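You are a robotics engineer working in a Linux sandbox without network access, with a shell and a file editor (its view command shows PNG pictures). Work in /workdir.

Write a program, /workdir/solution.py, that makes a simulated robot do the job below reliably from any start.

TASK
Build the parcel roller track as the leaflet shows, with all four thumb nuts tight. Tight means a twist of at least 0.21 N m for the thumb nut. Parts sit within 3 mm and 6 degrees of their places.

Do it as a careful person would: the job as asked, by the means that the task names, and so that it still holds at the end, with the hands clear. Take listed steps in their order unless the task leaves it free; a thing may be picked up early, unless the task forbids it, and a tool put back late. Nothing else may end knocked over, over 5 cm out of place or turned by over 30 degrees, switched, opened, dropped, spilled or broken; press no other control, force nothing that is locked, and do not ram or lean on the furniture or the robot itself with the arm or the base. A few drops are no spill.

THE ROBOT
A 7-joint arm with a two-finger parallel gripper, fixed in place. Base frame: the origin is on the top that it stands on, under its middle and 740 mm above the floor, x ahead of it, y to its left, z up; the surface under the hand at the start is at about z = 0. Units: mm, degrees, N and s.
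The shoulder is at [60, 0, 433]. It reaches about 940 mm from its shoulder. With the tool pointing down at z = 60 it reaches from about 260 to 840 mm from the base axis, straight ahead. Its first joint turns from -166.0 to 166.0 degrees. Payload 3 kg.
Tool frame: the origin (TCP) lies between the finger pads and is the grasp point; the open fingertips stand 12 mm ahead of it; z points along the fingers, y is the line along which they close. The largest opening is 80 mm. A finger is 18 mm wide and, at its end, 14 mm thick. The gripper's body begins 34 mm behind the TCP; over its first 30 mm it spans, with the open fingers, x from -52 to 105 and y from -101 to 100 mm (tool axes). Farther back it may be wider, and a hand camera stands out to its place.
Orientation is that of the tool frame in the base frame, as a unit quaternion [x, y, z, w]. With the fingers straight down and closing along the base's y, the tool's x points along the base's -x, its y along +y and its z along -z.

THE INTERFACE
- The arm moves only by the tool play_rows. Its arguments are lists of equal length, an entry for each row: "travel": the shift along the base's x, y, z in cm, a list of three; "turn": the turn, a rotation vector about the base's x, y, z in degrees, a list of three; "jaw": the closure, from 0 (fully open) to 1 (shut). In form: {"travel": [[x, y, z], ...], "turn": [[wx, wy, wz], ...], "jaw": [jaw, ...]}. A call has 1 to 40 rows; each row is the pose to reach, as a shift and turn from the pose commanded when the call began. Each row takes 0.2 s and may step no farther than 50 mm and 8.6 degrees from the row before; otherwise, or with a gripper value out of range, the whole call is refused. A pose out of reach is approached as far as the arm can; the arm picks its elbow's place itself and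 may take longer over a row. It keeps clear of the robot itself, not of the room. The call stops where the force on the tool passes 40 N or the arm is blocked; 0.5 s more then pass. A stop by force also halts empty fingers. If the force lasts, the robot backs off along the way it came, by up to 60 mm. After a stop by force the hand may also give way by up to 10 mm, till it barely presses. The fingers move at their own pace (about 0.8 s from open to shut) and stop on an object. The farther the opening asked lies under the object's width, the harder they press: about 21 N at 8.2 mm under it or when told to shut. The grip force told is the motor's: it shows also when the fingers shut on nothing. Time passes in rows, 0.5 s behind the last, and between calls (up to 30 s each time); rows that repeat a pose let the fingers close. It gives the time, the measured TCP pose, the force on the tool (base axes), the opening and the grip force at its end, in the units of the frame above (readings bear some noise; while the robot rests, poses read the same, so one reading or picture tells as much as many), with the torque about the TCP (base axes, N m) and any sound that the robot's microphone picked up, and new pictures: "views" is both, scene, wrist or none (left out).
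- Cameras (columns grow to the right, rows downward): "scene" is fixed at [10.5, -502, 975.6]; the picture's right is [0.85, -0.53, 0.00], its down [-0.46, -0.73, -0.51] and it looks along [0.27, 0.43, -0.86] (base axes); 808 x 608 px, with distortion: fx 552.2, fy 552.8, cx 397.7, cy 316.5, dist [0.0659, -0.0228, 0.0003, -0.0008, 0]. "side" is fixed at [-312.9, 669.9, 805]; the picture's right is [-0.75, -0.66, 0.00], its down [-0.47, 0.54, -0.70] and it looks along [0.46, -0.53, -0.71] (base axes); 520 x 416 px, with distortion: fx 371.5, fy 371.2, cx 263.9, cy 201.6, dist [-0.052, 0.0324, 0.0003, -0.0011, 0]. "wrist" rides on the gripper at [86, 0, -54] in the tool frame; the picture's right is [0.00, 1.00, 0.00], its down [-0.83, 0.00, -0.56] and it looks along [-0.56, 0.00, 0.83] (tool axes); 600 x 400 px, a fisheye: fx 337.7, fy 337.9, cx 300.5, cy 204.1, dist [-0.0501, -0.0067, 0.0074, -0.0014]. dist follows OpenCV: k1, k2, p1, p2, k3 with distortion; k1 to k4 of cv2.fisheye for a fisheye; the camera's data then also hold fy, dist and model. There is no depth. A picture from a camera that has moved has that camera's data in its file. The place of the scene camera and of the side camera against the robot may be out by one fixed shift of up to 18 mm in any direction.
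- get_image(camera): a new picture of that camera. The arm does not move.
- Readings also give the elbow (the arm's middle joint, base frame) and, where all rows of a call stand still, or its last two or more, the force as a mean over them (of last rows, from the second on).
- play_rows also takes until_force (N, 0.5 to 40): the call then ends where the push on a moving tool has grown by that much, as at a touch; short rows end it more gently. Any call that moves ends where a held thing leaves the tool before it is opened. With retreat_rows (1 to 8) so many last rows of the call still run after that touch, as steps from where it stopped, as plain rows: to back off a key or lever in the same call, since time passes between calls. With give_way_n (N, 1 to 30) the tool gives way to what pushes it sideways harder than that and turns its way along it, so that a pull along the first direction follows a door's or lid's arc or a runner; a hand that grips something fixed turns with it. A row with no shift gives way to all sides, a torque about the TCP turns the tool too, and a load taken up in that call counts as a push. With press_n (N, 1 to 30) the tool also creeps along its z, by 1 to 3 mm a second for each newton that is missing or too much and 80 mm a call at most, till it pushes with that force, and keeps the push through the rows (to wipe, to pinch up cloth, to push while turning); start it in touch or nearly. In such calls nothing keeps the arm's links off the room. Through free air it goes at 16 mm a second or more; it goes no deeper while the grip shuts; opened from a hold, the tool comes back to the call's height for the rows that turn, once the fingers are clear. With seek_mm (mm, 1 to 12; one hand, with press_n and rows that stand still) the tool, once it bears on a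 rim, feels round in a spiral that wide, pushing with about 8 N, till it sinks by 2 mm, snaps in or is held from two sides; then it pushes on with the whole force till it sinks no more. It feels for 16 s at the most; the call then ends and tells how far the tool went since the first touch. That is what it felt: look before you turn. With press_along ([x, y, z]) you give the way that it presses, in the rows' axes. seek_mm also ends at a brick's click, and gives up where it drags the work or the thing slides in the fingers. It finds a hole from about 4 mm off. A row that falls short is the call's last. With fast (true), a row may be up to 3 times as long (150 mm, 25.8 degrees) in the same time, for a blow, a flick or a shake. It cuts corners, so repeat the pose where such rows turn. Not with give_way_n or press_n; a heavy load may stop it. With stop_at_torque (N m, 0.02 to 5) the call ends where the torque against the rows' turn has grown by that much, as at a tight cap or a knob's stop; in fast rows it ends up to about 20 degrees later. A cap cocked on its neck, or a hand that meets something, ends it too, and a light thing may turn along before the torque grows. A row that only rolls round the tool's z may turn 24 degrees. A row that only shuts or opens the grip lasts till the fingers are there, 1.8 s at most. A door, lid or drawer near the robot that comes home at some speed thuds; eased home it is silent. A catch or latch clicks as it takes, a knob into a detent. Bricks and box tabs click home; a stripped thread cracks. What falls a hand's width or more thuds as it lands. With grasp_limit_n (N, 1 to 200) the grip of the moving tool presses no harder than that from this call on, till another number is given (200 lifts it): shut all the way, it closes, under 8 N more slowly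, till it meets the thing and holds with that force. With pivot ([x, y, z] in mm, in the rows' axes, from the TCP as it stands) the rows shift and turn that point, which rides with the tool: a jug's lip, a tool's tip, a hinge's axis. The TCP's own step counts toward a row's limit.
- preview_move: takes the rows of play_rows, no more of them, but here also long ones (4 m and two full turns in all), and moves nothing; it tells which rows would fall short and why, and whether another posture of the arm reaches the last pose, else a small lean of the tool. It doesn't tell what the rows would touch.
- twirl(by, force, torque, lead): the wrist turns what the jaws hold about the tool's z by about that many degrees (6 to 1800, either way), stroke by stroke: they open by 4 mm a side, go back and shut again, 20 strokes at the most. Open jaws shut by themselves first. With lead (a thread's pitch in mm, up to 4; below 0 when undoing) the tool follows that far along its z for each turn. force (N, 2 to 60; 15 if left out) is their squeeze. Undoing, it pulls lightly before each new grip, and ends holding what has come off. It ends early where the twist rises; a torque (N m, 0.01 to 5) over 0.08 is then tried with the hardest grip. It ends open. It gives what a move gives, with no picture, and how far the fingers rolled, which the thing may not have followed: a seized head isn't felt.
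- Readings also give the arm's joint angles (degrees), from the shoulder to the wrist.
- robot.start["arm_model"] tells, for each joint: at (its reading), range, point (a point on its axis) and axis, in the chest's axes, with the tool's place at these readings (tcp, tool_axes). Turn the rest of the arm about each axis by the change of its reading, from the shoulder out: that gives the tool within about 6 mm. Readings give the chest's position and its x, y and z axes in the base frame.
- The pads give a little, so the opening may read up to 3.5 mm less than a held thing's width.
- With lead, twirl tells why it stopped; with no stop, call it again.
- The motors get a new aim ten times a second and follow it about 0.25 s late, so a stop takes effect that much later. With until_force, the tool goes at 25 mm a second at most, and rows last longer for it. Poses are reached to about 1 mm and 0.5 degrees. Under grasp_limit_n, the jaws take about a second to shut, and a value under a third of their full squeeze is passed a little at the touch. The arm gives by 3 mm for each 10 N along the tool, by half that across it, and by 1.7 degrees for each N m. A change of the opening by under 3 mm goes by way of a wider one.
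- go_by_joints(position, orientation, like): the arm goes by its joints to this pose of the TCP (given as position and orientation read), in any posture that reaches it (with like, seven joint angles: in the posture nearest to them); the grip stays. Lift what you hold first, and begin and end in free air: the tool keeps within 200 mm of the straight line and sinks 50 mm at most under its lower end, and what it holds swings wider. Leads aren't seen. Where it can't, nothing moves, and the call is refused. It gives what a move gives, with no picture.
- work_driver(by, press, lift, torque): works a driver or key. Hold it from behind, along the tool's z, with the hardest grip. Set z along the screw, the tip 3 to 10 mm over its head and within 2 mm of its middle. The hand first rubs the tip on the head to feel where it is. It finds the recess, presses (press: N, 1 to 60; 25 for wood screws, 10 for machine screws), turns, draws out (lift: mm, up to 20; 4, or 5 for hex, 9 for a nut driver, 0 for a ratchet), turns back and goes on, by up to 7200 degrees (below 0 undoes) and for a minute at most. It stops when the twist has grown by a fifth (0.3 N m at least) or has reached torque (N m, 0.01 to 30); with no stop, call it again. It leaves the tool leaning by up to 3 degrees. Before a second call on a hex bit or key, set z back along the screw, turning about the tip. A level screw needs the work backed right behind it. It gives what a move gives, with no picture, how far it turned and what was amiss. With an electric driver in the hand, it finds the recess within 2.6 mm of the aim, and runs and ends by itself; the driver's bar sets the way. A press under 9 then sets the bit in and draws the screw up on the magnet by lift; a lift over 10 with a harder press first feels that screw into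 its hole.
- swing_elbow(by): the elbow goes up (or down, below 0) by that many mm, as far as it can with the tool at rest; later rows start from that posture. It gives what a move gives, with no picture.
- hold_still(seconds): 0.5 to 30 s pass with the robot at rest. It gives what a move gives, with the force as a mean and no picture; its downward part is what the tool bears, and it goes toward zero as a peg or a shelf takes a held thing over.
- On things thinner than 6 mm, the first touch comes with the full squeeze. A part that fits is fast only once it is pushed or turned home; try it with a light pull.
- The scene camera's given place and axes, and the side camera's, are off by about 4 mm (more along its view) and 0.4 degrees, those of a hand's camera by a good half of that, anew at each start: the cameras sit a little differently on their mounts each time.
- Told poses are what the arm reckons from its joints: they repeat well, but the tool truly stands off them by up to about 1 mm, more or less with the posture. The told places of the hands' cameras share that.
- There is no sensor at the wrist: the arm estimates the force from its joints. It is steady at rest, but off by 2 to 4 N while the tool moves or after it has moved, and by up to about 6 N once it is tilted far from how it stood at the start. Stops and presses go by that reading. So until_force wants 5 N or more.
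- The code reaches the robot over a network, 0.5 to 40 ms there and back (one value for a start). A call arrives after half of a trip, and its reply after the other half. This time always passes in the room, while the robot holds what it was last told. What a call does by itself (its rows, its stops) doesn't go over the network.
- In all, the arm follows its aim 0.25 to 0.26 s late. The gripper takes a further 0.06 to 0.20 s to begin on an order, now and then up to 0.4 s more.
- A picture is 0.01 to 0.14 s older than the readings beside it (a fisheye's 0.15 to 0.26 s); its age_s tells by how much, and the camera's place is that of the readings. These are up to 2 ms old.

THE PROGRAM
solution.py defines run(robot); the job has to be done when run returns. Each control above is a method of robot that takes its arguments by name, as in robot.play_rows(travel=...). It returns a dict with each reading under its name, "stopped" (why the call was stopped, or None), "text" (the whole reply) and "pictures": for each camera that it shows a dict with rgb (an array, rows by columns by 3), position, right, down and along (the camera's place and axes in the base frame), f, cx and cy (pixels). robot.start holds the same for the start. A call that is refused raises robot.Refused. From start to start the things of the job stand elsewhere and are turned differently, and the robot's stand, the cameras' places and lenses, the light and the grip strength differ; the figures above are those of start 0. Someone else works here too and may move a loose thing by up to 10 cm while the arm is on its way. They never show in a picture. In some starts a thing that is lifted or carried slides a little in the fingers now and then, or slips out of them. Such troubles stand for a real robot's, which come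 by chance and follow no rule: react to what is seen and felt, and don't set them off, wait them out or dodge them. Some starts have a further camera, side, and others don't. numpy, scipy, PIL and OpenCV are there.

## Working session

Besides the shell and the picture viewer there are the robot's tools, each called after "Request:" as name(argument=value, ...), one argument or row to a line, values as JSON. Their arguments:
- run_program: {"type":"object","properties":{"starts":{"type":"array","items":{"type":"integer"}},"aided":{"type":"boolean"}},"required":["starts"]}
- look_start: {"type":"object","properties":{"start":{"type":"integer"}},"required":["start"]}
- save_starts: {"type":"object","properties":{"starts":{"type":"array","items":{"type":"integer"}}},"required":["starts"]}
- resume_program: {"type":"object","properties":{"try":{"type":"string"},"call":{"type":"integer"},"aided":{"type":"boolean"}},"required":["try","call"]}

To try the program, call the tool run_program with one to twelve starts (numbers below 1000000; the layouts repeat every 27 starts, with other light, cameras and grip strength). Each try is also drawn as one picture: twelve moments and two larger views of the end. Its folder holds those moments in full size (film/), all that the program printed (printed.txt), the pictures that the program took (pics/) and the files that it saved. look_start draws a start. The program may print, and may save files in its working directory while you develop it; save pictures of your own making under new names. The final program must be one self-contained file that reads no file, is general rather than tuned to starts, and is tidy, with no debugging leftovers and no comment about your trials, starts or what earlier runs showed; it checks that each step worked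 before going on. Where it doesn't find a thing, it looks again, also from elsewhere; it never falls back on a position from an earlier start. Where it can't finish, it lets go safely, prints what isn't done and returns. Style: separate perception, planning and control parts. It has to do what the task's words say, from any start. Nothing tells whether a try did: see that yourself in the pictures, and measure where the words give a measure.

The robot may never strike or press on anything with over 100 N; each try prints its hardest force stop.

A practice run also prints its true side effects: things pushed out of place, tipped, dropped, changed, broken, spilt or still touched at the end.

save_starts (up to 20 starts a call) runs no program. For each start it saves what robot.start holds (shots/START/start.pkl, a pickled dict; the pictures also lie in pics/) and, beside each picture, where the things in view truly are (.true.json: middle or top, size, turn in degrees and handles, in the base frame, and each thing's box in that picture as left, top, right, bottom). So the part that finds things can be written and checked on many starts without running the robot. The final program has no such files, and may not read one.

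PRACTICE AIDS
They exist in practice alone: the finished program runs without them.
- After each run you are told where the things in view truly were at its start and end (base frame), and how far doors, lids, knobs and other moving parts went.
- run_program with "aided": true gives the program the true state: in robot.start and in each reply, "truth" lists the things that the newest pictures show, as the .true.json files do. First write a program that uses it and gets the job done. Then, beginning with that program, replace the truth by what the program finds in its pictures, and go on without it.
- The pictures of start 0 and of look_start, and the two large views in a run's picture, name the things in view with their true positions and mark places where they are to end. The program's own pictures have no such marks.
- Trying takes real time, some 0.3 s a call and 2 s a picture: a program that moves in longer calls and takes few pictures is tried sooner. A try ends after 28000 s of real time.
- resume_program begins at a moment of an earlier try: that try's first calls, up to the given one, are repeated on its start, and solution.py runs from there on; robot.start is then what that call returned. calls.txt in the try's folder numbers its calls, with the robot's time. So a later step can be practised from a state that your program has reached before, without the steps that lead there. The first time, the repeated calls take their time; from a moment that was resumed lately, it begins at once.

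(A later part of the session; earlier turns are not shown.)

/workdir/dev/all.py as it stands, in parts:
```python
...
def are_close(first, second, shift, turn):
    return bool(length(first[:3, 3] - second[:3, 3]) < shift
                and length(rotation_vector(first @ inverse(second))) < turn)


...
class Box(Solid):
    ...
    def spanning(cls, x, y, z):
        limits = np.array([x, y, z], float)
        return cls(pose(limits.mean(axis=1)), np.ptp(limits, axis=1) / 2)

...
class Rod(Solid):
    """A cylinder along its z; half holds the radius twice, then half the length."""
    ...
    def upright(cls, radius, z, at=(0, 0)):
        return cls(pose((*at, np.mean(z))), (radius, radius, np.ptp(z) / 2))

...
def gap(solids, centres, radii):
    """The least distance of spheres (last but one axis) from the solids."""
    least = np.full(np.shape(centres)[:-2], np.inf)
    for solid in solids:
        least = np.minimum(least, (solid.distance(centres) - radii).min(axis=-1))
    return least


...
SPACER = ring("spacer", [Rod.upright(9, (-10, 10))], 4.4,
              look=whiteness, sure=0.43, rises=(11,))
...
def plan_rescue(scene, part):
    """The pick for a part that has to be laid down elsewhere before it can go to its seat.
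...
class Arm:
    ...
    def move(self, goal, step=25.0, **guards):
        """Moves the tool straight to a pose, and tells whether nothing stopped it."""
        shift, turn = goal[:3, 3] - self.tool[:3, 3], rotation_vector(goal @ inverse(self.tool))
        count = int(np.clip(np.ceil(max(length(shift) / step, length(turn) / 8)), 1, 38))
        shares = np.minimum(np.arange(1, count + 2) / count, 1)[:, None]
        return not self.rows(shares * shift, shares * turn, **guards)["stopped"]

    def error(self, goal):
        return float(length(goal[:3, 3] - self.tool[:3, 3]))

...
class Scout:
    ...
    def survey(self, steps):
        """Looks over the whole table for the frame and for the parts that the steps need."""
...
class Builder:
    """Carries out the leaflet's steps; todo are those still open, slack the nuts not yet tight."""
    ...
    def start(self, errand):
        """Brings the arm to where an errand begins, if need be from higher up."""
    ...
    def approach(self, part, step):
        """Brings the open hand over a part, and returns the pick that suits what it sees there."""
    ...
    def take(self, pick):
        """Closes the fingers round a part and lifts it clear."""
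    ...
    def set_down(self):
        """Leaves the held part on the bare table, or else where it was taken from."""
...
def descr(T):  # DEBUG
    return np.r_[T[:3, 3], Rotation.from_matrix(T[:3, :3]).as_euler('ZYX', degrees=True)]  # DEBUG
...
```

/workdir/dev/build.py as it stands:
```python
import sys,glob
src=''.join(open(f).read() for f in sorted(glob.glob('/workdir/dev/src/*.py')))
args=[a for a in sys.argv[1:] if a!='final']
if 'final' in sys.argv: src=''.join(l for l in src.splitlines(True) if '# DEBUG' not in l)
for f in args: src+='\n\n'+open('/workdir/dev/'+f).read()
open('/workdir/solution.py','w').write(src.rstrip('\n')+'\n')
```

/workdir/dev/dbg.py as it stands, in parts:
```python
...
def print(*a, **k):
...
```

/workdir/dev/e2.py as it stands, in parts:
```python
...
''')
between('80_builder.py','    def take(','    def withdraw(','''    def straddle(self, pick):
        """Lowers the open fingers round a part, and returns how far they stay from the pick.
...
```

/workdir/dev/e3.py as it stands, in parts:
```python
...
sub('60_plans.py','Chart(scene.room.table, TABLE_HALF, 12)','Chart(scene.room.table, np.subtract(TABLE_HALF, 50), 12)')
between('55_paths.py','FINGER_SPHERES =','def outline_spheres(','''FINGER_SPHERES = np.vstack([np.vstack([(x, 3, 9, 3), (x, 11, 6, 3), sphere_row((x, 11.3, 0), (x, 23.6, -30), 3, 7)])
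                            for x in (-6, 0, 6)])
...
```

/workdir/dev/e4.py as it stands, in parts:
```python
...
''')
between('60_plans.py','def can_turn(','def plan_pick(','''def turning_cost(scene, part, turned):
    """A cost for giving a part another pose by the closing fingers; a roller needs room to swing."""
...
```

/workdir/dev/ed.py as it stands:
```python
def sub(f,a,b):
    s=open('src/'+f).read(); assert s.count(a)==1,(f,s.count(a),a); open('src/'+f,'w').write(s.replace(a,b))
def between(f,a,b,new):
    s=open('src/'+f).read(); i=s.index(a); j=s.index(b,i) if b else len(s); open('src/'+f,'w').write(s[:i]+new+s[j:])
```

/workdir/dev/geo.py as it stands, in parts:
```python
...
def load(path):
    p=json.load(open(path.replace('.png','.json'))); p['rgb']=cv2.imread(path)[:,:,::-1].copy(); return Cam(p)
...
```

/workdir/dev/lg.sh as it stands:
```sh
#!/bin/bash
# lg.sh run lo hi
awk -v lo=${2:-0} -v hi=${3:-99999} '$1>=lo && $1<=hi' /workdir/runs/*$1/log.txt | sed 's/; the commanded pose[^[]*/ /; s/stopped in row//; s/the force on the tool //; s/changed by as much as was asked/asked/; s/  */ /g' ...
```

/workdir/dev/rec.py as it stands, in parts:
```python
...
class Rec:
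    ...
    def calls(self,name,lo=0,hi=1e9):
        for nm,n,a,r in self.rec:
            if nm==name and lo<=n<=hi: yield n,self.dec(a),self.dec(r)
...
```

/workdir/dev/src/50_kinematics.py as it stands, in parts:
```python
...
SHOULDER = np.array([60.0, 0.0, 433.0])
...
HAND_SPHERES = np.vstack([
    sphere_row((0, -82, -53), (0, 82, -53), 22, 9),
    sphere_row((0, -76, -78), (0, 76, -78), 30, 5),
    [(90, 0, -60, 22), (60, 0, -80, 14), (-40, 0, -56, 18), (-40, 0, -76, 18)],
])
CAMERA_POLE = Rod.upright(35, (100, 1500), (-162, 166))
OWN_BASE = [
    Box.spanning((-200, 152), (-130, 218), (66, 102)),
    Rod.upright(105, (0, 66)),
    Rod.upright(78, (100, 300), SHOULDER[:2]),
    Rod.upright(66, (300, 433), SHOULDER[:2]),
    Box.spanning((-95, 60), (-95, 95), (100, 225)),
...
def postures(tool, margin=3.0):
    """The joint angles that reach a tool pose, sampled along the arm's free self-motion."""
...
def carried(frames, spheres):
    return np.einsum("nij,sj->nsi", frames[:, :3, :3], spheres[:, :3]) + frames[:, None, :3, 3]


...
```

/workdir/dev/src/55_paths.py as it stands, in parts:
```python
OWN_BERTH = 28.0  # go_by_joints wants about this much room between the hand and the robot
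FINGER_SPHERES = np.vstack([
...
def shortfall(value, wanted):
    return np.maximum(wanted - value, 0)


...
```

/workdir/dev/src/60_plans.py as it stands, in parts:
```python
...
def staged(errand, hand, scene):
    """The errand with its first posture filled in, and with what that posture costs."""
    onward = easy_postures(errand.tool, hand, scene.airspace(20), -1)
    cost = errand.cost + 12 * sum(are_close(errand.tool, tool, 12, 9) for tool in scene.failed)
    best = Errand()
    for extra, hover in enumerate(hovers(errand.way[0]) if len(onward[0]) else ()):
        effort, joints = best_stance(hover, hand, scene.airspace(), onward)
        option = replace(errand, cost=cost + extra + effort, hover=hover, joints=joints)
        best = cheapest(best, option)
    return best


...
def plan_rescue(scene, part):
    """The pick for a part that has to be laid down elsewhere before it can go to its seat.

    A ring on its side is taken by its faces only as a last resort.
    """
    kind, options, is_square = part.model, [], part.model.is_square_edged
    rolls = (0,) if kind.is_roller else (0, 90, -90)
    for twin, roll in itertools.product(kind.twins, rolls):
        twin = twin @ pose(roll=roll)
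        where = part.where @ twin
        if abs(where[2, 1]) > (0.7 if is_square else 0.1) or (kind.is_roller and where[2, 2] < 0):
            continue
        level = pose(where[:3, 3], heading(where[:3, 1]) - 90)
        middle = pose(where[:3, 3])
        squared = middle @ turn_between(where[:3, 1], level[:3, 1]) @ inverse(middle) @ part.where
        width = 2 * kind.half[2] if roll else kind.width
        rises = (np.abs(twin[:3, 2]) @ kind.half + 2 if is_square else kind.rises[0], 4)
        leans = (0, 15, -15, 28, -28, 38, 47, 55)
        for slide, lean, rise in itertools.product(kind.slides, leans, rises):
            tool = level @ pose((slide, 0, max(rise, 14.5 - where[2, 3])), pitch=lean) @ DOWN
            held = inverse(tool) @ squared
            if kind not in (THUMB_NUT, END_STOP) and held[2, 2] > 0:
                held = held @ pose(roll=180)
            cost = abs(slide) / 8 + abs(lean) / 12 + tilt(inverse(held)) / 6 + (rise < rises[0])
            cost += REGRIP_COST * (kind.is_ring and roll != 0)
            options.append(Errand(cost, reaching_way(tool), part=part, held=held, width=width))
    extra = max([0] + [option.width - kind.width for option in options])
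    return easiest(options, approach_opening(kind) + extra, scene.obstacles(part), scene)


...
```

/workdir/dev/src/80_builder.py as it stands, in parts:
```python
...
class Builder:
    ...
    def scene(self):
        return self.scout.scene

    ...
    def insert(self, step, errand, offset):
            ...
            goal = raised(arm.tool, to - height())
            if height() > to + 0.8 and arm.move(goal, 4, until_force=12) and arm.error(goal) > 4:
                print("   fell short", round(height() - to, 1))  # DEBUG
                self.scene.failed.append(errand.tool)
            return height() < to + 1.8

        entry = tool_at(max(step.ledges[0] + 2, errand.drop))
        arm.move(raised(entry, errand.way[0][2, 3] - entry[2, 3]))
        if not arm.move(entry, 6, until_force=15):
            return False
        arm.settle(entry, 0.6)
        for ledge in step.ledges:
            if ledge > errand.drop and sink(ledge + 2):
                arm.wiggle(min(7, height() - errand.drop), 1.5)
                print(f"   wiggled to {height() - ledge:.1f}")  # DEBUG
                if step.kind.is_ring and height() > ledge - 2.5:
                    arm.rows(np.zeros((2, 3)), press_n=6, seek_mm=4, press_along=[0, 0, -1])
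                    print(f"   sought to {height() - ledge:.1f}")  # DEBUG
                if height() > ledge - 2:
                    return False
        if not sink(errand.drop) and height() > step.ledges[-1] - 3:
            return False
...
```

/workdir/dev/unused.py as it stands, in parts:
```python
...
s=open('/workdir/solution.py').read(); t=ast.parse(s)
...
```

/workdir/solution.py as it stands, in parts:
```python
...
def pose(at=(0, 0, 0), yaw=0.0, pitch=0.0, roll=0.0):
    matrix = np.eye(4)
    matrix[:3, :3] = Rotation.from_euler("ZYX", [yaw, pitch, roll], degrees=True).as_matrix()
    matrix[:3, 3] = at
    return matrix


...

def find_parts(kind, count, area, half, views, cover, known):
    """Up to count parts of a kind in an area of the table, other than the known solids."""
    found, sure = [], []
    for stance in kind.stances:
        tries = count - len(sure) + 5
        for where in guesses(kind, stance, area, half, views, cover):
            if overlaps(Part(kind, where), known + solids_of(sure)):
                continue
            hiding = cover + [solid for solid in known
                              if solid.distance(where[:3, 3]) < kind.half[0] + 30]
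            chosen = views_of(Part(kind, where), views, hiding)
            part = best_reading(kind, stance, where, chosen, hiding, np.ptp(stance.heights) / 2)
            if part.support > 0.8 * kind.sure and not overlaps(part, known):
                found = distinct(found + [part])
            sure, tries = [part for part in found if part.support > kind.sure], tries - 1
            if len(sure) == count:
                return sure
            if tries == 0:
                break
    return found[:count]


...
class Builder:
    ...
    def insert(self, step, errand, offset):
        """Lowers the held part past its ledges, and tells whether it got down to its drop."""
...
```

```bash
cd /workdir/dev; ./lg.sh 051_start215 0 72 330 | tail -32; ./lg.sh 051_start212 39 90 200 | head -40;  awk '$1>=68 {printf "%s %s %s; ", $1,$2,substr($4,1,4)}' ../runs/051_start212/calls.txt
```

```text
 42 93 ## h27 True [ 5.8 1.1 25.6] 0.2 [ 16. 16. 8. 161. 144. -4. -33.] 21
 42 93 time_s: 93.2 | position: [261.0, 34.6, 127.6] | orientation: [0.695, 0.719, -0.002, 0.0] | ft_force: [-1.6, 0.3, -0.6] | ft_torque: [0.06, -0.23, 0.03] | finger_gap: 19.2 | gripper_force: 0.0 | joint angles: [15.5, 16.4, 8.2, 160.7, 144.1, -4.1, -32.8] | elbow: [218.9, 56.0, 712.9] | out of reach, approached as far as the
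 43 94 ## h20 True [ 5.7 1.1 32.6] 0.2 [ 16. 16. 8. 161. 144. -4. -33.] 21
 43 94 time_s: 93.9 | position: [260.9, 34.6, 127.6] | orientation: [0.695, 0.719, -0.002, 0.0] | ft_force: [-1.8, 0.3, -0.6] | ft_torque: [0.07, -0.25, 0.02] | finger_gap: 19.2 | gripper_force: 0.1 | joint angles: [15.5, 16.4, 8.2, 160.7, 144.1, -4.1, -32.8] | elbow: [218.9, 56.0, 712.9] | out of reach, approached as far as the
 44 95 ## h6 True [ 5.7 1.1 46.6] 0.2 [ 16. 16. 8. 161. 144. -4. -33.] 21
 44 95 time_s: 94.6 | position: [260.9, 34.6, 127.6] | orientation: [0.695, 0.719, -0.002, 0.0] | ft_force: [-1.7, 0.1, -0.6] | ft_torque: [0.08, -0.22, 0.01] | finger_gap: 19.2 | gripper_force: 0.0 | joint angles: [15.5, 16.4, 8.2, 160.7, 144.1, -4.1, -32.8] | elbow: [218.9, 56.0, 712.9] | out of reach, approached as far as the
 45 95 ## h0 True [ 5.7 1.1 52.6] 0.2 [ 16. 16. 8. 161. 144. -4. -33.] 21
 45 95 time_s: 95.3 | position: [260.9, 34.6, 127.6] | orientation: [0.695, 0.719, -0.002, 0.0] | ft_force: [-1.4, 0.0, -0.5] | ft_torque: [0.07, -0.18, 0.01] | finger_gap: 19.2 | gripper_force: 0.0 | joint angles: [15.5, 16.4, 8.2, 160.7, 144.1, -4.1, -32.8] | elbow: [218.9, 56.0, 712.9] | out of reach, approached as far as the
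 52 113 ## grip 22 0 7.9 1 [ 27. 15. -22. 157. -149. -11. 64.] [254. 55. 75.]
 53 114 ## h47 True [1.8 0.5 1.2] 0.5 [ 4. 16. -5. 163. -135. -2. 43.] 24
 53 114 time_s: 114.0 | position: [256.3, 55.9, 123.2] | orientation: [0.718, -0.696, 0.003, 0.002] | ft_force: [-0.4, -0.8, 0.0] | ft_torque: [0.22, -0.04, 0.09] | finger_gap: 19.2 | gripper_force: 0.0 | joint angles: [4.5, 16.4, -5.3, 162.6, -135.0, -1.5, 42.6] | elbow: [228.2, 6.1, 713.0] | joints allow a turn about the tool'
 54 115 ## h27 True [ 1.8 0.6 21.2] 0.5 [ 4. 16. -5. 163. -135. -2. 43.] 24
 54 115 time_s: 114.7 | position: [256.3, 56.0, 123.2] | orientation: [0.718, -0.696, 0.003, 0.002] | ft_force: [-1.1, -0.8, -0.1] | ft_torque: [0.22, -0.11, 0.07] | finger_gap: 19.2 | gripper_force: 0.0 | joint angles: [4.5, 16.4, -5.4, 162.6, -135.0, -1.5, 42.6] | elbow: [228.2, 6.1, 713.0] | out of reach, approached as far as
 55 116 ## h20 True [ 1.8 0.6 28.2] 0.5 [ 4. 16. -5. 163. -135. -2. 43.] 24
 55 116 time_s: 115.5 | position: [256.3, 56.0, 123.2] | orientation: [0.718, -0.696, 0.003, 0.002] | ft_force: [-1.1, -0.9, -0.4] | ft_torque: [0.23, -0.11, 0.06] | finger_gap: 19.2 | gripper_force: 0.0 | joint angles: [4.5, 16.4, -5.4, 162.6, -135.0, -1.5, 42.6] | elbow: [228.2, 6.1, 713.0] | out of reach, approached as far as
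 56 116 ## h6 True [ 1.8 0.6 42.2] 0.5 [ 4. 16. -5. 163. -135. -2. 43.] 24
 56 116 time_s: 116.2 | position: [256.3, 56.0, 123.2] | orientation: [0.718, -0.696, 0.003, 0.002] | ft_force: [-1.1, -1.1, -0.4] | ft_torque: [0.24, -0.11, 0.06] | finger_gap: 19.2 | gripper_force: 0.1 | joint angles: [4.5, 16.4, -5.4, 162.6, -135.0, -1.5, 42.6] | elbow: [228.2, 6.1, 713.0] | out of reach, approached as far as
 57 117 ## h0 True [ 1.8 0.6 48.2] 0.5 [ 4. 16. -5. 163. -135. -2. 43.] 24
 57 117 time_s: 116.9 | position: [256.3, 56.0, 123.2] | orientation: [0.718, -0.696, 0.003, 0.002] | ft_force: [-1.0, -1.0, -0.6] | ft_torque: [0.2, -0.11, 0.07] | finger_gap: 19.2 | gripper_force: 0.1 | joint angles: [4.5, 16.4, -5.4, 162.6, -135.0, -1.5, 42.6] | elbow: [228.2, 6.1, 713.0] | out of reach, approached as far as 
 61 125 ## grip 0 12 6.3 1 [ -31. 17. 11. 161. -129. -10. -162.] [255. 33. 75.]
 62 126 ## h47 True [6.1 0.8 6.4] 0.3 [ -44. 22. 22. 161. -140. -4. -155.] 19
 62 126 time_s: 126.2 | position: [261.3, 34.3, 128.4] | orientation: [0.689, 0.717, 0.072, -0.075] | ft_force: [-0.9, -0.6, 0.5] | ft_torque: [0.21, -0.13, 0.14] | finger_gap: 19.2 | gripper_force: 0.1 | joint angles: [-44.1, 22.2, 22.5, 161.4, -140.2, -4.0, -154.9] | elbow: [217.9, -109.0, 696.9] | out of reach, approached as 
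 63 127 ## h27 True [ 6.1 0.9 26.3] 0.3 [ -44. 22. 22. 161. -140. -4. -155.] 19
 63 127 time_s: 127.0 | position: [261.3, 34.4, 128.3] | orientation: [0.689, 0.717, 0.072, -0.075] | ft_force: [-0.6, -0.3, 1.0] | ft_torque: [0.2, -0.11, 0.1] | finger_gap: 19.2 | gripper_force: 0.1 | joint angles: [-43.9, 22.2, 22.3, 161.4, -140.2, -4.0, -154.9] | elbow: [219.0, -109.1, 697.0] | out of reach, approached as fa
 64 128 ## h20 True [ 6.1 0.9 33.3] 0.3 [ -44. 22. 22. 161. -140. -4. -155.] 19
 64 128 time_s: 127.7 | position: [261.3, 34.4, 128.3] | orientation: [0.689, 0.717, 0.072, -0.075] | ft_force: [-0.7, -0.4, 0.9] | ft_torque: [0.23, -0.13, 0.1] | finger_gap: 19.2 | gripper_force: 0.0 | joint angles: [-43.9, 22.2, 22.4, 161.4, -140.2, -4.0, -154.9] | elbow: [219.0, -109.1, 697.0] | out of reach, approached as f
 65 128 ## h6 True [ 6.1 0.9 47.3] 0.3 [ -44. 22. 22. 161. -140. -4. -155.] 19
 65 128 time_s: 128.4 | position: [261.3, 34.4, 128.3] | orientation: [0.689, 0.717, 0.072, -0.075] | ft_force: [-0.5, -0.1, 1.0] | ft_torque: [0.2, -0.12, 0.1] | finger_gap: 19.2 | gripper_force: 0.0 | joint angles: [-43.9, 22.2, 22.4, 161.4, -140.2, -4.0, -154.9] | elbow: [219.0, -109.1, 697.0] | out of reach, approached as fa
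 66 129 ## h0 True [ 6.1 0.9 53.3] 0.3 [ -44. 22. 22. 161. -140. -4. -155.] 19
 66 129 time_s: 129.1 | position: [261.3, 34.4, 128.3] | orientation: [0.689, 0.717, 0.072, -0.075] | ft_force: [-0.1, 0.0, 0.7] | ft_torque: [0.2, -0.08, 0.12] | finger_gap: 19.2 | gripper_force: 0.1 | joint angles: [-43.9, 22.2, 22.4, 161.4, -140.2, -4.0, -154.9] | elbow: [219.0, -109.1, 697.0] | out of reach, approached as fa
 71 138 ## grip 45 0 4.7 1 [ 13. 17. -6. 161. -140. -3. 55.] [254. 78. 75.]
 72 139 ## h47 True [ 0.6 -0.3 0.2] 0.4 [ 9. 17. -3. 161. -137. -2. 51.] 32
 39 90 gauge [-0.8 0.7 0. ] 0.54
 39 90 ## lying 1
 42 99 see [ 215.8 -221.1 9.9 129. 89.7 45.9] [-0.4 -0.3 1. ] 0.56 0.56 2
 42 99 pick -40 [-11. -0. 0.] 0 29 [-36. 23. -1. 157. 106. 0. 44.]
 48 112 see [ 216.5 -221.6 8.1 -115.3 89.3 162. ] [ 0.6 -0.5 -1.7] 0.58 0.61 2
 51 118 stop: 12: asked [ 217.1 -221.3 20.7]
 51 118 miss [-0.6 0.2 1.6]
 52 119 gap 19.7
 54 122 ## held [ -0.6 0. 12.6 180. -89.8 -90. ] None
 54 122 set down [ -8.9 465.7 21.6] 0
 61 135 stop: 12: asked [ -8.4 465.4 23. ]
 68 144 search [(array([ -7.8, 465.5, 6.4, 91.4, 89.8, 2.3]), 0.48)]
 68 144 ## lies spacer [ -7.8 465.5 6.4 91.4 89.8 2.3]
 70 149 see [ -7.6 465.4 8.4 90.3 89.8 0.7] [ 0.2 -0.1 2.1] 0.56 0.56 2
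 70 149 pick 13 [-11. 0. 42.8] 47 29 [93. 55. 4. 89. 2. 83. 6.]
 75 155 see [ -7.7 465.2 9. 89.8 89.8 -0.2] [-0.1 -0.2 0.5] 0.56 0.6 2
 79 162 miss [ 0.3 -0.2 0.1]
 80 163 gap 15.9
 82 166 set down [-101.8 459.2 19.3] 43
 83 169 ## "solution.py", line 2087, in note
 83 169 Traceback (most recent call last):
 83 169 ## robot 169 s, real 206 s, cpu 45 s
68 144.3 play; 69 147.8 go_b; 70 148.6 play; 71 149.8 play; 72 151.4 go_b; 73 152.9 go_b; 74 154.6 go_b; 75 155.3 play; 76 157.1 play; 77 158.1 play; 78 161.0 play; 79 161.9 play; 80 162.9 play; 81 164.0 play; 82 165.6 play; 83 169.1 go_b; 
```

```bash
cd /workdir/dev; cat > e1.py <<'E'
from ed import *
sub('60_plans.py','if is_square else kind.rises[0], 4)','if is_square else min(kind.rises[0], 7), 4)')
sub('50_kinematics.py','''OWN_BASE = [
    Box.spanning((-200, 152), (-130, 218), (66, 102)),
    Rod.upright(105, (0, 66)),
    Rod.upright(78, (100, 300), SHOULDER[:2]),
''','''FIRST_LINK = Rod.upright(78, (100, 300), SHOULDER[:2])
OWN_BASE = [
    Box.spanning((-200, 152), (-130, 218), (66, 102)),
    Rod.upright(105, (0, 66)),
    FIRST_LINK,
''')
sub('55_paths.py','# go_by_joints wants about this much room between the hand and the robot','# the arm itself keeps about this much room between the hand and its links')
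sub('60_plans.py','''    cost = errand.cost + 12 * sum(are_close(errand.tool, tool, 12, 9) for tool in scene.failed)
''','''    berth = gap([FIRST_LINK], carried(np.array(errand.way), HAND_SPHERES), HAND_SPHERES[:, 3]).min()
    cost = (errand.cost + 2 * shortfall(berth, OWN_BERTH)
            + 12 * sum(are_close(errand.tool, tool, 12, 9) for tool in scene.failed))
''')
sub('80_builder.py','''        if not arm.move(entry, 6, until_force=15):
            return False
''','''        if not arm.move(entry, 6, until_force=15):
            return False
        if arm.error(entry) > 4:
            self.scene.failed.append(errand.tool)
            return False
''')
E
python3 e1.py; python3 build.py; cat t31.py | head -50
```

```text
from truth import *
import sys
R=pickle.load(open('rooms2.pkl','rb'))
def scene_of(n):
    _,vs=survey(n); room=Room(*R[n][:2]); sc=Scene(room,R[n][2],find_racks(room,vs)); tp=true_parts(n%27)
    for nm,w,si,s in pickle.load(open(f'inv{n}.pkl','rb')):
        k=NAMED[nm]; p=Part(k,w,k.stances[si],s)
        q=min([q for q in tp if q.model is k],key=lambda q:apart(q.where,w),default=None)
        if q is not None and apart(q.where,w)<15: p.where[:3,3]=q.where[:3,3]
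        elif k.is_ring and si==0: p.where[2,3]=k.half[2]+(8 if w[2,3]>k.half[2]+4.5 else 0)
        sc.loose.append(p)
    return sc
def gripof(e):
    a=e.tool@e.held; sk=np.degrees(np.arccos(np.clip(abs(a[:3,0]@e.part.where[:3,0]),0,1))) if e.part.model.is_roller else 0 if e.part.model.is_ring else np.degrees(np.arccos(np.clip(abs(a[:3,1]@e.part.where[:3,1]),0,1)))
    g=inverse(e.held); return f's{g[0,3]:.0f}r{g[2,3]:.0f}p{tilt(g):.0f}t{tilt(e.tool):.0f}k{sk:.0f}'
if __name__=='__main__':
  for n in map(int,sys.argv[1:]):
    n+=54; sc=scene_of(n); t=time.time(); out=[]; H=hand_spheres(40); todo=leaflet_steps()
    if plan_pull(sc): sc.frame=shifted(sc.frame,plan_pull(sc)[1]); print('pulled')
    while todo:
        c=plan_clearing(sc,todo)
        if c: out.append(f'CLEAR({c[0].model.name})'); e=plan_fetch(sc,[c[0]],c[1]); sc.loose.remove(c[0]); d=plan_set_down(sc,Part(c[0].model,e.held),e.opening); out.append(f'{e.cost:.0f}/{d.cost:.0f}'); sc.loose.append(Part(c[0].model,d.tool@e.held,c[0].model.stances[0]))
        stage=[s for s in todo if s.kind is todo[0].kind or s.kind.is_roller]; e=Errand()
        for p in sc.loose:
            st=next((s for s in stage if s.kind is p.model),None)
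            if st and p.model.is_roller and FRAME_BLOCK.moved(sc.frame).distance(p.where[:3,3])<65:
                e=plan_transfer(sc,[p],st)
                if e.part: break
        if not e.part:
            st=todo[0]; e=plan_transfer(sc,[p for p in sc.loose if p.model is st.kind],st)
        p=e.part; todo.remove(st)
        if p is None:
            p=[p for p in sc.loose if p.model is st.kind][0]; e=plan_rescue(sc,p); d=plan_set_down(sc,Part(p.model,e.held),e.width+4) if e.cost<np.inf else Errand()
            out.append(f'[{st.kind.name} {p.where[:3,3].round()} rescue {e.cost:.0f} down {d.cost:.0f} plain {plan_place(sc,st,inverse(pose((0,0,st.kind.rises[0]))@DOWN)).cost:.0f}]')
        else: out.append(f'{e.cost:.0f}'+(gripof(e) if e.cost>17 or not gripof(e).endswith('k0') else ''))
        if e.cost<np.inf and all(plan_look(sc,apply(p.where,x),150,H,[apply(e.hover,CAMERA_MOUNT[:3,3])]) is None for x in p.model.ends*p.model.is_bar): out.append('NOLOOK')
        sc.loose.remove(p); sc.built.append(Part(st.kind,st.seat))
        if st.kind is THUMB_NUT:
            e=plan_spin(sc,sc.frame@st.seat); out[-1]+=f'/{e.stroke}({e.cost:.0f})'
    print(n%27,' '.join(out),f'{time.time()-t:.0f}s',flush=True)
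```

```bash
cd /workdir/dev; (OMP_NUM_THREADS=1 python3 t31.py 26 7 22 12 0 1 2 3 4 5 6 8 9 > t31a.txt 2>&1 &) ; (OMP_NUM_THREADS=1 python3 t31.py 11 20 23 10 13 14 15 16 17 18 19 21 24 25 > t31b.txt 2>&1 &); sleep 3; cat > tgt4.py <<'E'
def _build(self):
    self.scout.survey(self.todo)
    sc, arm = self.scene, self.arm
    lying = [p for p in sc.loose if p.model is SPACER and abs(p.where[2, 2]) < 0.5]
    print("## lying", len(lying))
    step = [s for s in self.todo if s.kind is SPACER][0]
    which = int(abs(self.arm.robot.start["position"][0]) * 10) % 2
    p = lying[0]
    if which:
        globals()['REGRIP_COST'] = -60.0
        pf = plan_fetch; globals()['plan_fetch'] = lambda scene, parts, step: plan_rescue(scene, parts[0])
        self.take(self.approach(p, step))
        globals()['REGRIP_COST'] = 25.0; globals()['plan_fetch'] = pf
    else:
        self.take(self.approach(p, step))
    for _ in range(3):
        print("## held", descr(arm.load.where), arm.opening)
        self.set_down()
        p = sc.loose[-1]; print("## lies", p.model.name, descr(p.where))
        if abs(p.where[2, 2]) > 0.9: break
        self.take(self.approach(p, step))


_old_build = Builder.build
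Builder.build = _build
Builder.finish = lambda self: None
E
python3 build.py dbg.py tgt4.py
```

```text
(no output)
```

Request:
run_program(
  starts=[212,104,50,77],
  aided=true,
)

```text
start 212: the program ran to its end; ended at 204 s after 100 calls; force stops 0; side effects: none; picture: runs/052_start212/film.png
truly, at the start (base frame, mm): track frame middle [302.0, 268.0, 45.0], turned -88.0 degrees; steel roller middle [-12.0, 644.0, 15.0], turned -33.0 degrees; steel roller middle [109.0, 540.0, 15.0], turned 18.0 degrees; steel roller middle [260.0, 600.0, 23.0], turned 0.0 degrees; steel roller middle [310.0, 600.0, 23.0], turned 0.0 degrees; brake roller middle [410.0, 600.0, 23.0], turned 0.0 degrees; steel roller middle [360.0, 600.0, 23.0], turned 0.0 degrees; brake roller middle [547.0, 594.0, 19.0], turned -86.0 degrees; end stop middle [285.0, 740.0, 33.0], turned -90.0 degrees; keeper bar middle [320.0, 58.0, 20.0], turned 0.0 degrees; guide rail middle [319.0, -27.0, 24.0], turned 0.0 degrees; keeper bar middle [320.0, 16.0, 20.0], turned 0.0 degrees; guide rail middle [362.0, -140.0, 14.0], turned -178.0 degrees; spacer middle [216.0, -221.0, 8.0], turned -7.0 degrees; spacer middle [273.0, -248.0, 10.0], turned 166.0 degrees; spacer middle [339.0, -270.0, 10.0], turned -61.0 degrees
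truly, at the end (base frame, mm): track frame middle [302.0, 268.0, 45.0], turned -88.0 degrees; steel roller middle [-12.0, 644.0, 15.0], turned -33.0 degrees; steel roller middle [109.0, 540.0, 15.0], turned 18.0 degrees; steel roller middle [260.0, 600.0, 23.0], turned 0.0 degrees; steel roller middle [310.0, 600.0, 23.0], turned 0.0 degrees; brake roller middle [410.0, 600.0, 23.0], turned 0.0 degrees; steel roller middle [360.0, 600.0, 23.0], turned 0.0 degrees; brake roller middle [547.0, 594.0, 19.0], turned -86.0 degrees; end stop middle [285.0, 740.0, 33.0], turned -90.0 degrees; keeper bar middle [320.0, 58.0, 20.0], turned 0.0 degrees; guide rail middle [319.0, -27.0, 24.0], turned 0.0 degrees; keeper bar middle [320.0, 16.0, 20.0], turned 0.0 degrees; guide rail middle [362.0, -140.0, 14.0], turned -178.0 degrees; spacer middle [-92.0, 382.0, 10.0], turned -52.0 degrees; spacer middle [273.0, -248.0, 10.0], turned 166.0 degrees; spacer middle [339.0, -270.0, 10.0], turned -61.0 degrees
41 ## lying 1
56 ## held [  3.7   0.    6.    0.  -62.3 180. ] 16.2
70 ## lies spacer [ 52.2 498.5   6.9  89.7  89.   -0.4]
83 ## held [  -4.6    0.     5.7 -180.   -51.8 -180. ] 16.2
100 ## lies spacer [-91.5 382.6   8.8   0.    0.    0. ]
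100 ## robot 204 s, real 333 s, cpu 55 s

start 104: the program ran to its end; ended at 217 s after 105 calls; force stops 0; side effects: none; picture: runs/052_start104/film.png
truly, at the start (base frame, mm): track frame middle [302.0, 268.0, 45.0], turned -88.0 degrees; steel roller middle [-12.0, 644.0, 15.0], turned -33.0 degrees; steel roller middle [109.0, 540.0, 15.0], turned 18.0 degrees; steel roller middle [260.0, 600.0, 23.0], turned 0.0 degrees; steel roller middle [310.0, 600.0, 23.0], turned 0.0 degrees; brake roller middle [410.0, 600.0, 23.0], turned 0.0 degrees; steel roller middle [360.0, 600.0, 23.0], turned 0.0 degrees; brake roller middle [547.0, 594.0, 19.0], turned -86.0 degrees; end stop middle [285.0, 740.0, 33.0], turned -90.0 degrees; keeper bar middle [320.0, 58.0, 20.0], turned 0.0 degrees; guide rail middle [319.0, -27.0, 24.0], turned 0.0 degrees; keeper bar middle [320.0, 16.0, 20.0], turned 0.0 degrees; guide rail middle [362.0, -140.0, 14.0], turned -178.0 degrees; spacer middle [216.0, -221.0, 8.0], turned -7.0 degrees; spacer middle [273.0, -248.0, 10.0], turned 166.0 degrees; spacer middle [339.0, -270.0, 10.0], turned -61.0 degrees
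truly, at the end (base frame, mm): track frame middle [302.0, 268.0, 45.0], turned -88.0 degrees; steel roller middle [-12.0, 644.0, 15.0], turned -33.0 degrees; steel roller middle [109.0, 540.0, 15.0], turned 18.0 degrees; steel roller middle [260.0, 600.0, 23.0], turned 0.0 degrees; steel roller middle [310.0, 600.0, 23.0], turned 0.0 degrees; brake roller middle [410.0, 600.0, 23.0], turned 0.0 degrees; steel roller middle [360.0, 600.0, 23.0], turned 0.0 degrees; brake roller middle [547.0, 594.0, 19.0], turned -86.0 degrees; end stop middle [285.0, 740.0, 33.0], turned -90.0 degrees; keeper bar middle [320.0, 58.0, 20.0], turned 0.0 degrees; guide rail middle [319.0, -27.0, 24.0], turned 0.0 degrees; keeper bar middle [320.0, 16.0, 20.0], turned 0.0 degrees; guide rail middle [362.0, -140.0, 14.0], turned -178.0 degrees; spacer middle [-96.0, 407.0, 10.0], turned 127.0 degrees; spacer middle [273.0, -248.0, 10.0], turned 166.0 degrees; spacer middle [339.0, -270.0, 10.0], turned -61.0 degrees
40 ## lying 1
59 ## held [ -2.5   0.    8.4 180.  -62.   90. ] 19.8
74 ## lies spacer [-10.5 465.5   7.2  55.5  87.4 -33.8]
89 ## held [  -4.3   -0.     5.9 -180.   -51.4 -180. ] 16.1
105 ## lies spacer [-96.4 407.2   9.4  -0.   -0.    0. ]
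105 ## robot 218 s, real 348 s, cpu 65 s

start 50: the program ran to its end; ended at 127 s after 61 calls; force stops 0; side effects: none; picture: runs/052_start50/film.png
truly, at the start (base frame, mm): track frame middle [302.0, 268.0, 45.0], turned -88.0 degrees; steel roller middle [-12.0, 644.0, 15.0], turned -33.0 degrees; steel roller middle [109.0, 540.0, 15.0], turned 18.0 degrees; steel roller middle [260.0, 600.0, 23.0], turned 0.0 degrees; steel roller middle [310.0, 600.0, 23.0], turned 0.0 degrees; brake roller middle [410.0, 600.0, 23.0], turned 0.0 degrees; steel roller middle [360.0, 600.0, 23.0], turned 0.0 degrees; brake roller middle [547.0, 594.0, 19.0], turned -86.0 degrees; end stop middle [285.0, 740.0, 33.0], turned -90.0 degrees; keeper bar middle [320.0, 58.0, 20.0], turned 0.0 degrees; guide rail middle [319.0, -27.0, 24.0], turned 0.0 degrees; keeper bar middle [320.0, 16.0, 20.0], turned 0.0 degrees; guide rail middle [362.0, -140.0, 14.0], turned -178.0 degrees; spacer middle [216.0, -221.0, 8.0], turned -7.0 degrees; spacer middle [273.0, -248.0, 10.0], turned 166.0 degrees; spacer middle [339.0, -270.0, 10.0], turned -61.0 degrees
truly, at the end (base frame, mm): track frame middle [302.0, 268.0, 45.0], turned -88.0 degrees; steel roller middle [-12.0, 644.0, 15.0], turned -33.0 degrees; steel roller middle [109.0, 540.0, 15.0], turned 18.0 degrees; steel roller middle [260.0, 600.0, 23.0], turned 0.0 degrees; steel roller middle [310.0, 600.0, 23.0], turned 0.0 degrees; brake roller middle [410.0, 600.0, 23.0], turned 0.0 degrees; steel roller middle [360.0, 600.0, 23.0], turned 0.0 degrees; brake roller middle [547.0, 594.0, 19.0], turned -86.0 degrees; end stop middle [285.0, 740.0, 33.0], turned -90.0 degrees; keeper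 bar middle [320.0, 58.0, 20.0], turned 0.0 degrees; guide rail middle [319.0, -27.0, 24.0], turned 0.0 degrees; keeper bar middle [320.0, 16.0, 20.0], turned 0.0 degrees; guide rail middle [362.0, -140.0, 14.0], turned -178.0 degrees; spacer middle [216.0, -221.0, 8.0], turned -7.0 degrees; spacer middle [273.0, -248.0, 10.0], turned 166.0 degrees; spacer middle [339.0, -270.0, 10.0], turned -61.0 degrees
42 ## lying 1
61 ## ing was in the way of the fingers at the {pick.part.model.name}")
<run_path>.Trouble: something was in the way of the fingers at the spacer

61 ## robot 127 s, real 219 s, cpu 42 s

start 77: the program ran to its end; ended at 93 s after 40 calls; force stops 0; side effects: none; picture: runs/052_start77/film.png
truly, at the start (base frame, mm): track frame middle [302.0, 268.0, 45.0], turned -88.0 degrees; steel roller middle [-12.0, 644.0, 15.0], turned -33.0 degrees; steel roller middle [109.0, 540.0, 15.0], turned 18.0 degrees; steel roller middle [260.0, 600.0, 23.0], turned 0.0 degrees; steel roller middle [310.0, 600.0, 23.0], turned 0.0 degrees; brake roller middle [410.0, 600.0, 23.0], turned 0.0 degrees; steel roller middle [360.0, 600.0, 23.0], turned 0.0 degrees; brake roller middle [547.0, 594.0, 19.0], turned -86.0 degrees; end stop middle [285.0, 740.0, 33.0], turned -90.0 degrees; keeper bar middle [320.0, 58.0, 20.0], turned 0.0 degrees; guide rail middle [319.0, -27.0, 24.0], turned 0.0 degrees; keeper bar middle [320.0, 16.0, 20.0], turned 0.0 degrees; guide rail middle [362.0, -140.0, 14.0], turned -178.0 degrees; spacer middle [216.0, -221.0, 8.0], turned -7.0 degrees; spacer middle [273.0, -248.0, 10.0], turned 166.0 degrees; spacer middle [339.0, -270.0, 10.0], turned -61.0 degrees
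truly, at the end (base frame, mm): track frame middle [302.0, 268.0, 45.0], turned -88.0 degrees; steel roller middle [-12.0, 644.0, 15.0], turned -33.0 degrees; steel roller middle [109.0, 540.0, 15.0], turned 18.0 degrees; steel roller middle [260.0, 600.0, 23.0], turned 0.0 degrees; steel roller middle [310.0, 600.0, 23.0], turned 0.0 degrees; brake roller middle [410.0, 600.0, 23.0], turned 0.0 degrees; steel roller middle [360.0, 600.0, 23.0], turned 0.0 degrees; brake roller middle [547.0, 594.0, 19.0], turned -86.0 degrees; end stop middle [285.0, 740.0, 33.0], turned -90.0 degrees; keeper bar middle [320.0, 58.0, 20.0], turned 0.0 degrees; guide rail middle [319.0, -27.0, 24.0], turned 0.0 degrees; keeper bar middle [320.0, 16.0, 20.0], turned 0.0 degrees; guide rail middle [362.0, -140.0, 14.0], turned -178.0 degrees; spacer middle [216.0, -221.0, 8.0], turned -7.0 degrees; spacer middle [273.0, -248.0, 10.0], turned 166.0 degrees; spacer middle [339.0, -270.0, 10.0], turned -61.0 degrees
40 ## lying 0
40 ## uild()
    ~~~~~~~~~~~~~^^
  File "solution.py", line 2869, in _build
    p = lying[0]
        ~~~~~^^^
IndexError: list index out of range

40 ## robot 93 s, real 175 s, cpu 35 s
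```

```bash
cd /workdir/dev; cat t31a.txt t31b.txt | cut -c1-260; for s in 212 104 50 77; do ./lg.sh 052_start$s 36 200 120 | grep "pick\|gap\|set down\|stop"; echo; done
```

```text
26 4 7 5 13 13 14 11 5 16 17 4 1 4 1 10 [guide rail [ 411. -347.   15.] rescue 15 down 14 plain 1] 4/120(5) 1/120(2) 4/120(5) 1/120(2) 42s
7 1 4 7 11 9 12 16 6 14 10 1 1 9 3 6 2 1/120(3) 1/120(2) 6/30(13) 4/120(5) 24s
22 1 2 5 6 9 10 11 4 10 9 3 3 8 11 5 2 1/120(2) 1/120(2) 5/90(7) 6/120(4) 24s
12 1 1 5 8 10 11 9 16s0r19p12t22k18 5 8 1 2 7 4 4 3 1/120(2) 1/120(2) 6/120(5) 5/120(3) 87s
0 1 3 7 9 11 11 16 5 13 12 2 1 9 4 6 2 1/120(3) 1/120(2) 5/90(7) 6/120(4) 22s
1 2 6 5 7 12 11 14 5 10 12 2 1 7 3 11 2 2/120(4) 1/120(2) 5/120(6) 3/120(4) 22s
2 7 27s-22r8p0t13k0 14 25s-0r4p24t25k40 9 12 13 6 10 9 2 2 8 4 6 2 1/120(2) 1/120(2) 8/60(9) 4/120(5) 49s
3 1 1 3 12 8 9 12 5 10 9 1 1 7 4 10 2 1/120(2) 1/120(2) 5/90(7) 4/120(4) 20s
4 1 3 12 20s-0r4p24t24k15 10 11 9 4 7 6 1 1 5 3 6 2 1/120(2) 1/120(2) 4/120(6) 3/120(3) 18s
pulled
5 1 2 3 11 10 10 10 5 7 6 1 1 9 6 2 3 1/120(2) 1/120(2) 6/120(6) 8/120(4) 29s
6 1 2 6 8 8 10 14 6 11 10 1 1 9 6 5 1 1/120(2) 1/90(4) 6/60(9) 7/120(5) 24s
8 1 1 5 5 10 8 46s0r11p24t27k49 4 8 10 2 3 7 4 5 2 1/120(2) 1/120(2) 5/120(6) 13/120(3) 27s
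11 1 1 4 11 10 9 22s-43r7p12t13k0 5 11 10 1 1 7 7 6 2 1/120(2) 3/120(2) 7/90(7) 7/120(4) 19s
20 1 2 6 6 13 14 27s0r11p0t24k0 4 8 10 1 1 9 4 4 1 1/120(2) 1/120(2) 5/90(7) 4/120(3) 25s
23 1 3 4 12 10 8 12 5 11 24s-0r10p0t16k10 1 1 6 [spacer [ 216. -221.    8.] rescue 17 down 6 plain 1] 6 7 1/120(2) 1/120(2) 6/120(6) 4/120(4) 43s
10 1 2 4 11 8 9 12 4 8 16 1 1 4 3 5 1 1/120(2) 1/120(2) 4/120(6) 1/120(2) 62s
13 1 3 3 30s-43r11p0t12k0 10 10 9 8 6 7 1 1 5 4 3 2 1/120(2) 1/120(2) 6/120(6) 4/120(4) 67s
14 1 2 3 37s-22r11p24t30k15 9 10 9 5 5 6 1 2 6 6 5 3 1/120(2) 1/120(2) 4/120(5) 1/120(2) 37s
15 1 2 4 13 10 12 11 4 8 14 1 1 6 4 5 1 1/120(2) 1/120(2) 6/120(6) 5/120(3) 17s
16 1 3 4 6 10 8 13 7 8 10 1 1 5 7 3 3 1/120(2) 3/120(2) 7/120(6) 11/120(4) 26s
17 4 5 5 4 12 15 19s-43r8p0t12k0 1 7 12 4 7 3 11 3 9 3/120(5) 6/30(19) 12/120(2) 15/120(2) 55s
18 1 3 5 7 10 11 11 5 10 10 1 1 6 5 7 2 1/120(2) 1/120(2) 8/90(8) 4/120(5) 21s
 44 99 pick 16 [ -7. -0. -62.3] 28 29 [ -65. 23. 3. 154. 30. 30. -174.]
 54 118 gap 16.2
 56 120 set down [ 51.8 484.8 24. ] 44
 72 158 pick 15 [-7. 0. 51.8] 38 29 [90. 52. 1. 93. -0. 74. 1.]
 81 172 gap 16.2
 83 174 set down [-98.6 385.7 18.9] 52

 43 108 pick -24 [-7. -0. 0.] 28 29 [-48. 23. 0. 155. -38. 30. -4.]
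 52 131 stop: 11: asked [ 220.1 -221.8 22.9]
 54 134 stop: 4: asked [ 220.2 -219.4 23. ]
 56 136 stop: 5: asked [ 217.7 -224. 17.7]
 57 137 gap 19.8
 59 140 set down [-11. 465.8 17.3] 0
 67 155 stop: 12: asked [-10.8 464.9 18.2]
 76 169 pick 15 [-7. 0.1 51.4] 38 29 [ 96. 48. -0. 101. 5. 69. 4.]
 87 184 gap 16.1
 89 187 set down [-98.7 409.4 19.3] 51

 45 101 pick -19 [-7. 0. -0.] 0 29 [ -73. 24. 0. 156. -110. 0. -136.]
 54 119 stop: 12: asked [ 216.7 -220.1 20.5]
 56 121 stop: 4: asked [ 216. -221.9 20.6]
 58 124 stop: 4: asked [ 216.8 -218.6 20.6]
 61 127 ## ing was in the way of the fingers at the {pick.part.model.name}")
```

```bash
cd /workdir/dev; cat > t105.py <<'E'
from rec import *
r=Rec('052_start77')
for n,a,res in r.calls('find_parts'):
    if a[0] is SPACER:
        for p in res: print(descr(p.where),round(p.support,2),SPACER.stances.index(p.stance))
E
python3 build.py; OMP_NUM_THREADS=1 python3 t105.py; tail -5 t31a.txt | cut -c1-200;  tail -4 t31b.txt | cut -c1-200; grep -n "z6" src/50_kinematics.py; sed -i '/^    z6 = np.cross(x6, y6)$/d' src/50_kinematics.py; python3 build.py final; python3 unused.py; awk 'length>100' ../solution.py; cp ../solution.py final_v2.py; OMP_NUM_THREADS=1 python3 -c "
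import sys; sys.path.insert(0,'/workdir'); import solution as s; print(len(s.postures(s.pose((400,0,100))@s.DOWN)))"; rm -rf ../__pycache__
```

```text
[ 334.76 -220.84   11.5    -0.24    0.     -0.  ] 0.66 0
[ 271.47 -246.74   12.07   -0.24    0.     -0.  ] 0.65 0
[ 337.36 -269.38   11.23   -0.24    0.     -0.  ] 0.62 0
[624.02 513.6    8.43  -0.74  53.46  -1.99] 0.44 1
pulled
5 1 2 3 11 10 10 10 5 7 6 1 1 9 6 2 3 1/120(2) 1/120(2) 6/120(6) 8/120(4) 29s
6 1 2 6 8 8 10 14 6 11 10 1 1 9 6 5 1 1/120(2) 1/90(4) 6/60(9) 7/120(5) 24s
8 1 1 5 5 10 8 46s0r11p24t27k49 4 8 10 2 3 7 4 5 2 1/120(2) 1/120(2) 5/120(6) 13/120(3) 27s
9 1 3 8 10 11 13 12 6 10 9 1 1 7 5 6 2 1/120(2) 1/120(2) 7/30(23) 4/120(5) 21s
17 4 5 5 4 12 15 19s-43r8p0t12k0 1 7 12 4 7 3 11 3 9 3/120(5) 6/30(19) 12/120(2) 15/120(2) 55s
18 1 3 5 7 10 11 11 5 10 10 1 1 6 5 7 2 1/120(2) 1/120(2) 8/90(8) 4/120(5) 21s
19 7 1 3 13 10 10 10 3 7 9 1 3 6 4 4 2 1/120(2) 1/120(2) 4/120(5) 2/120(2) 21s
21 1 2 5 10 10 11 11 5 11 9 1 1 9 4 5 2 1/120(2) 1/120(2) 9/90(8) 7/120(5) 17s
68:    z6 = np.cross(x6, y6)
unused arg frame_template yaw
unused def run
unused arg hides eye
unused arg round_template yaw
unused arg oblong_template yaw
undefined set()
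196
```

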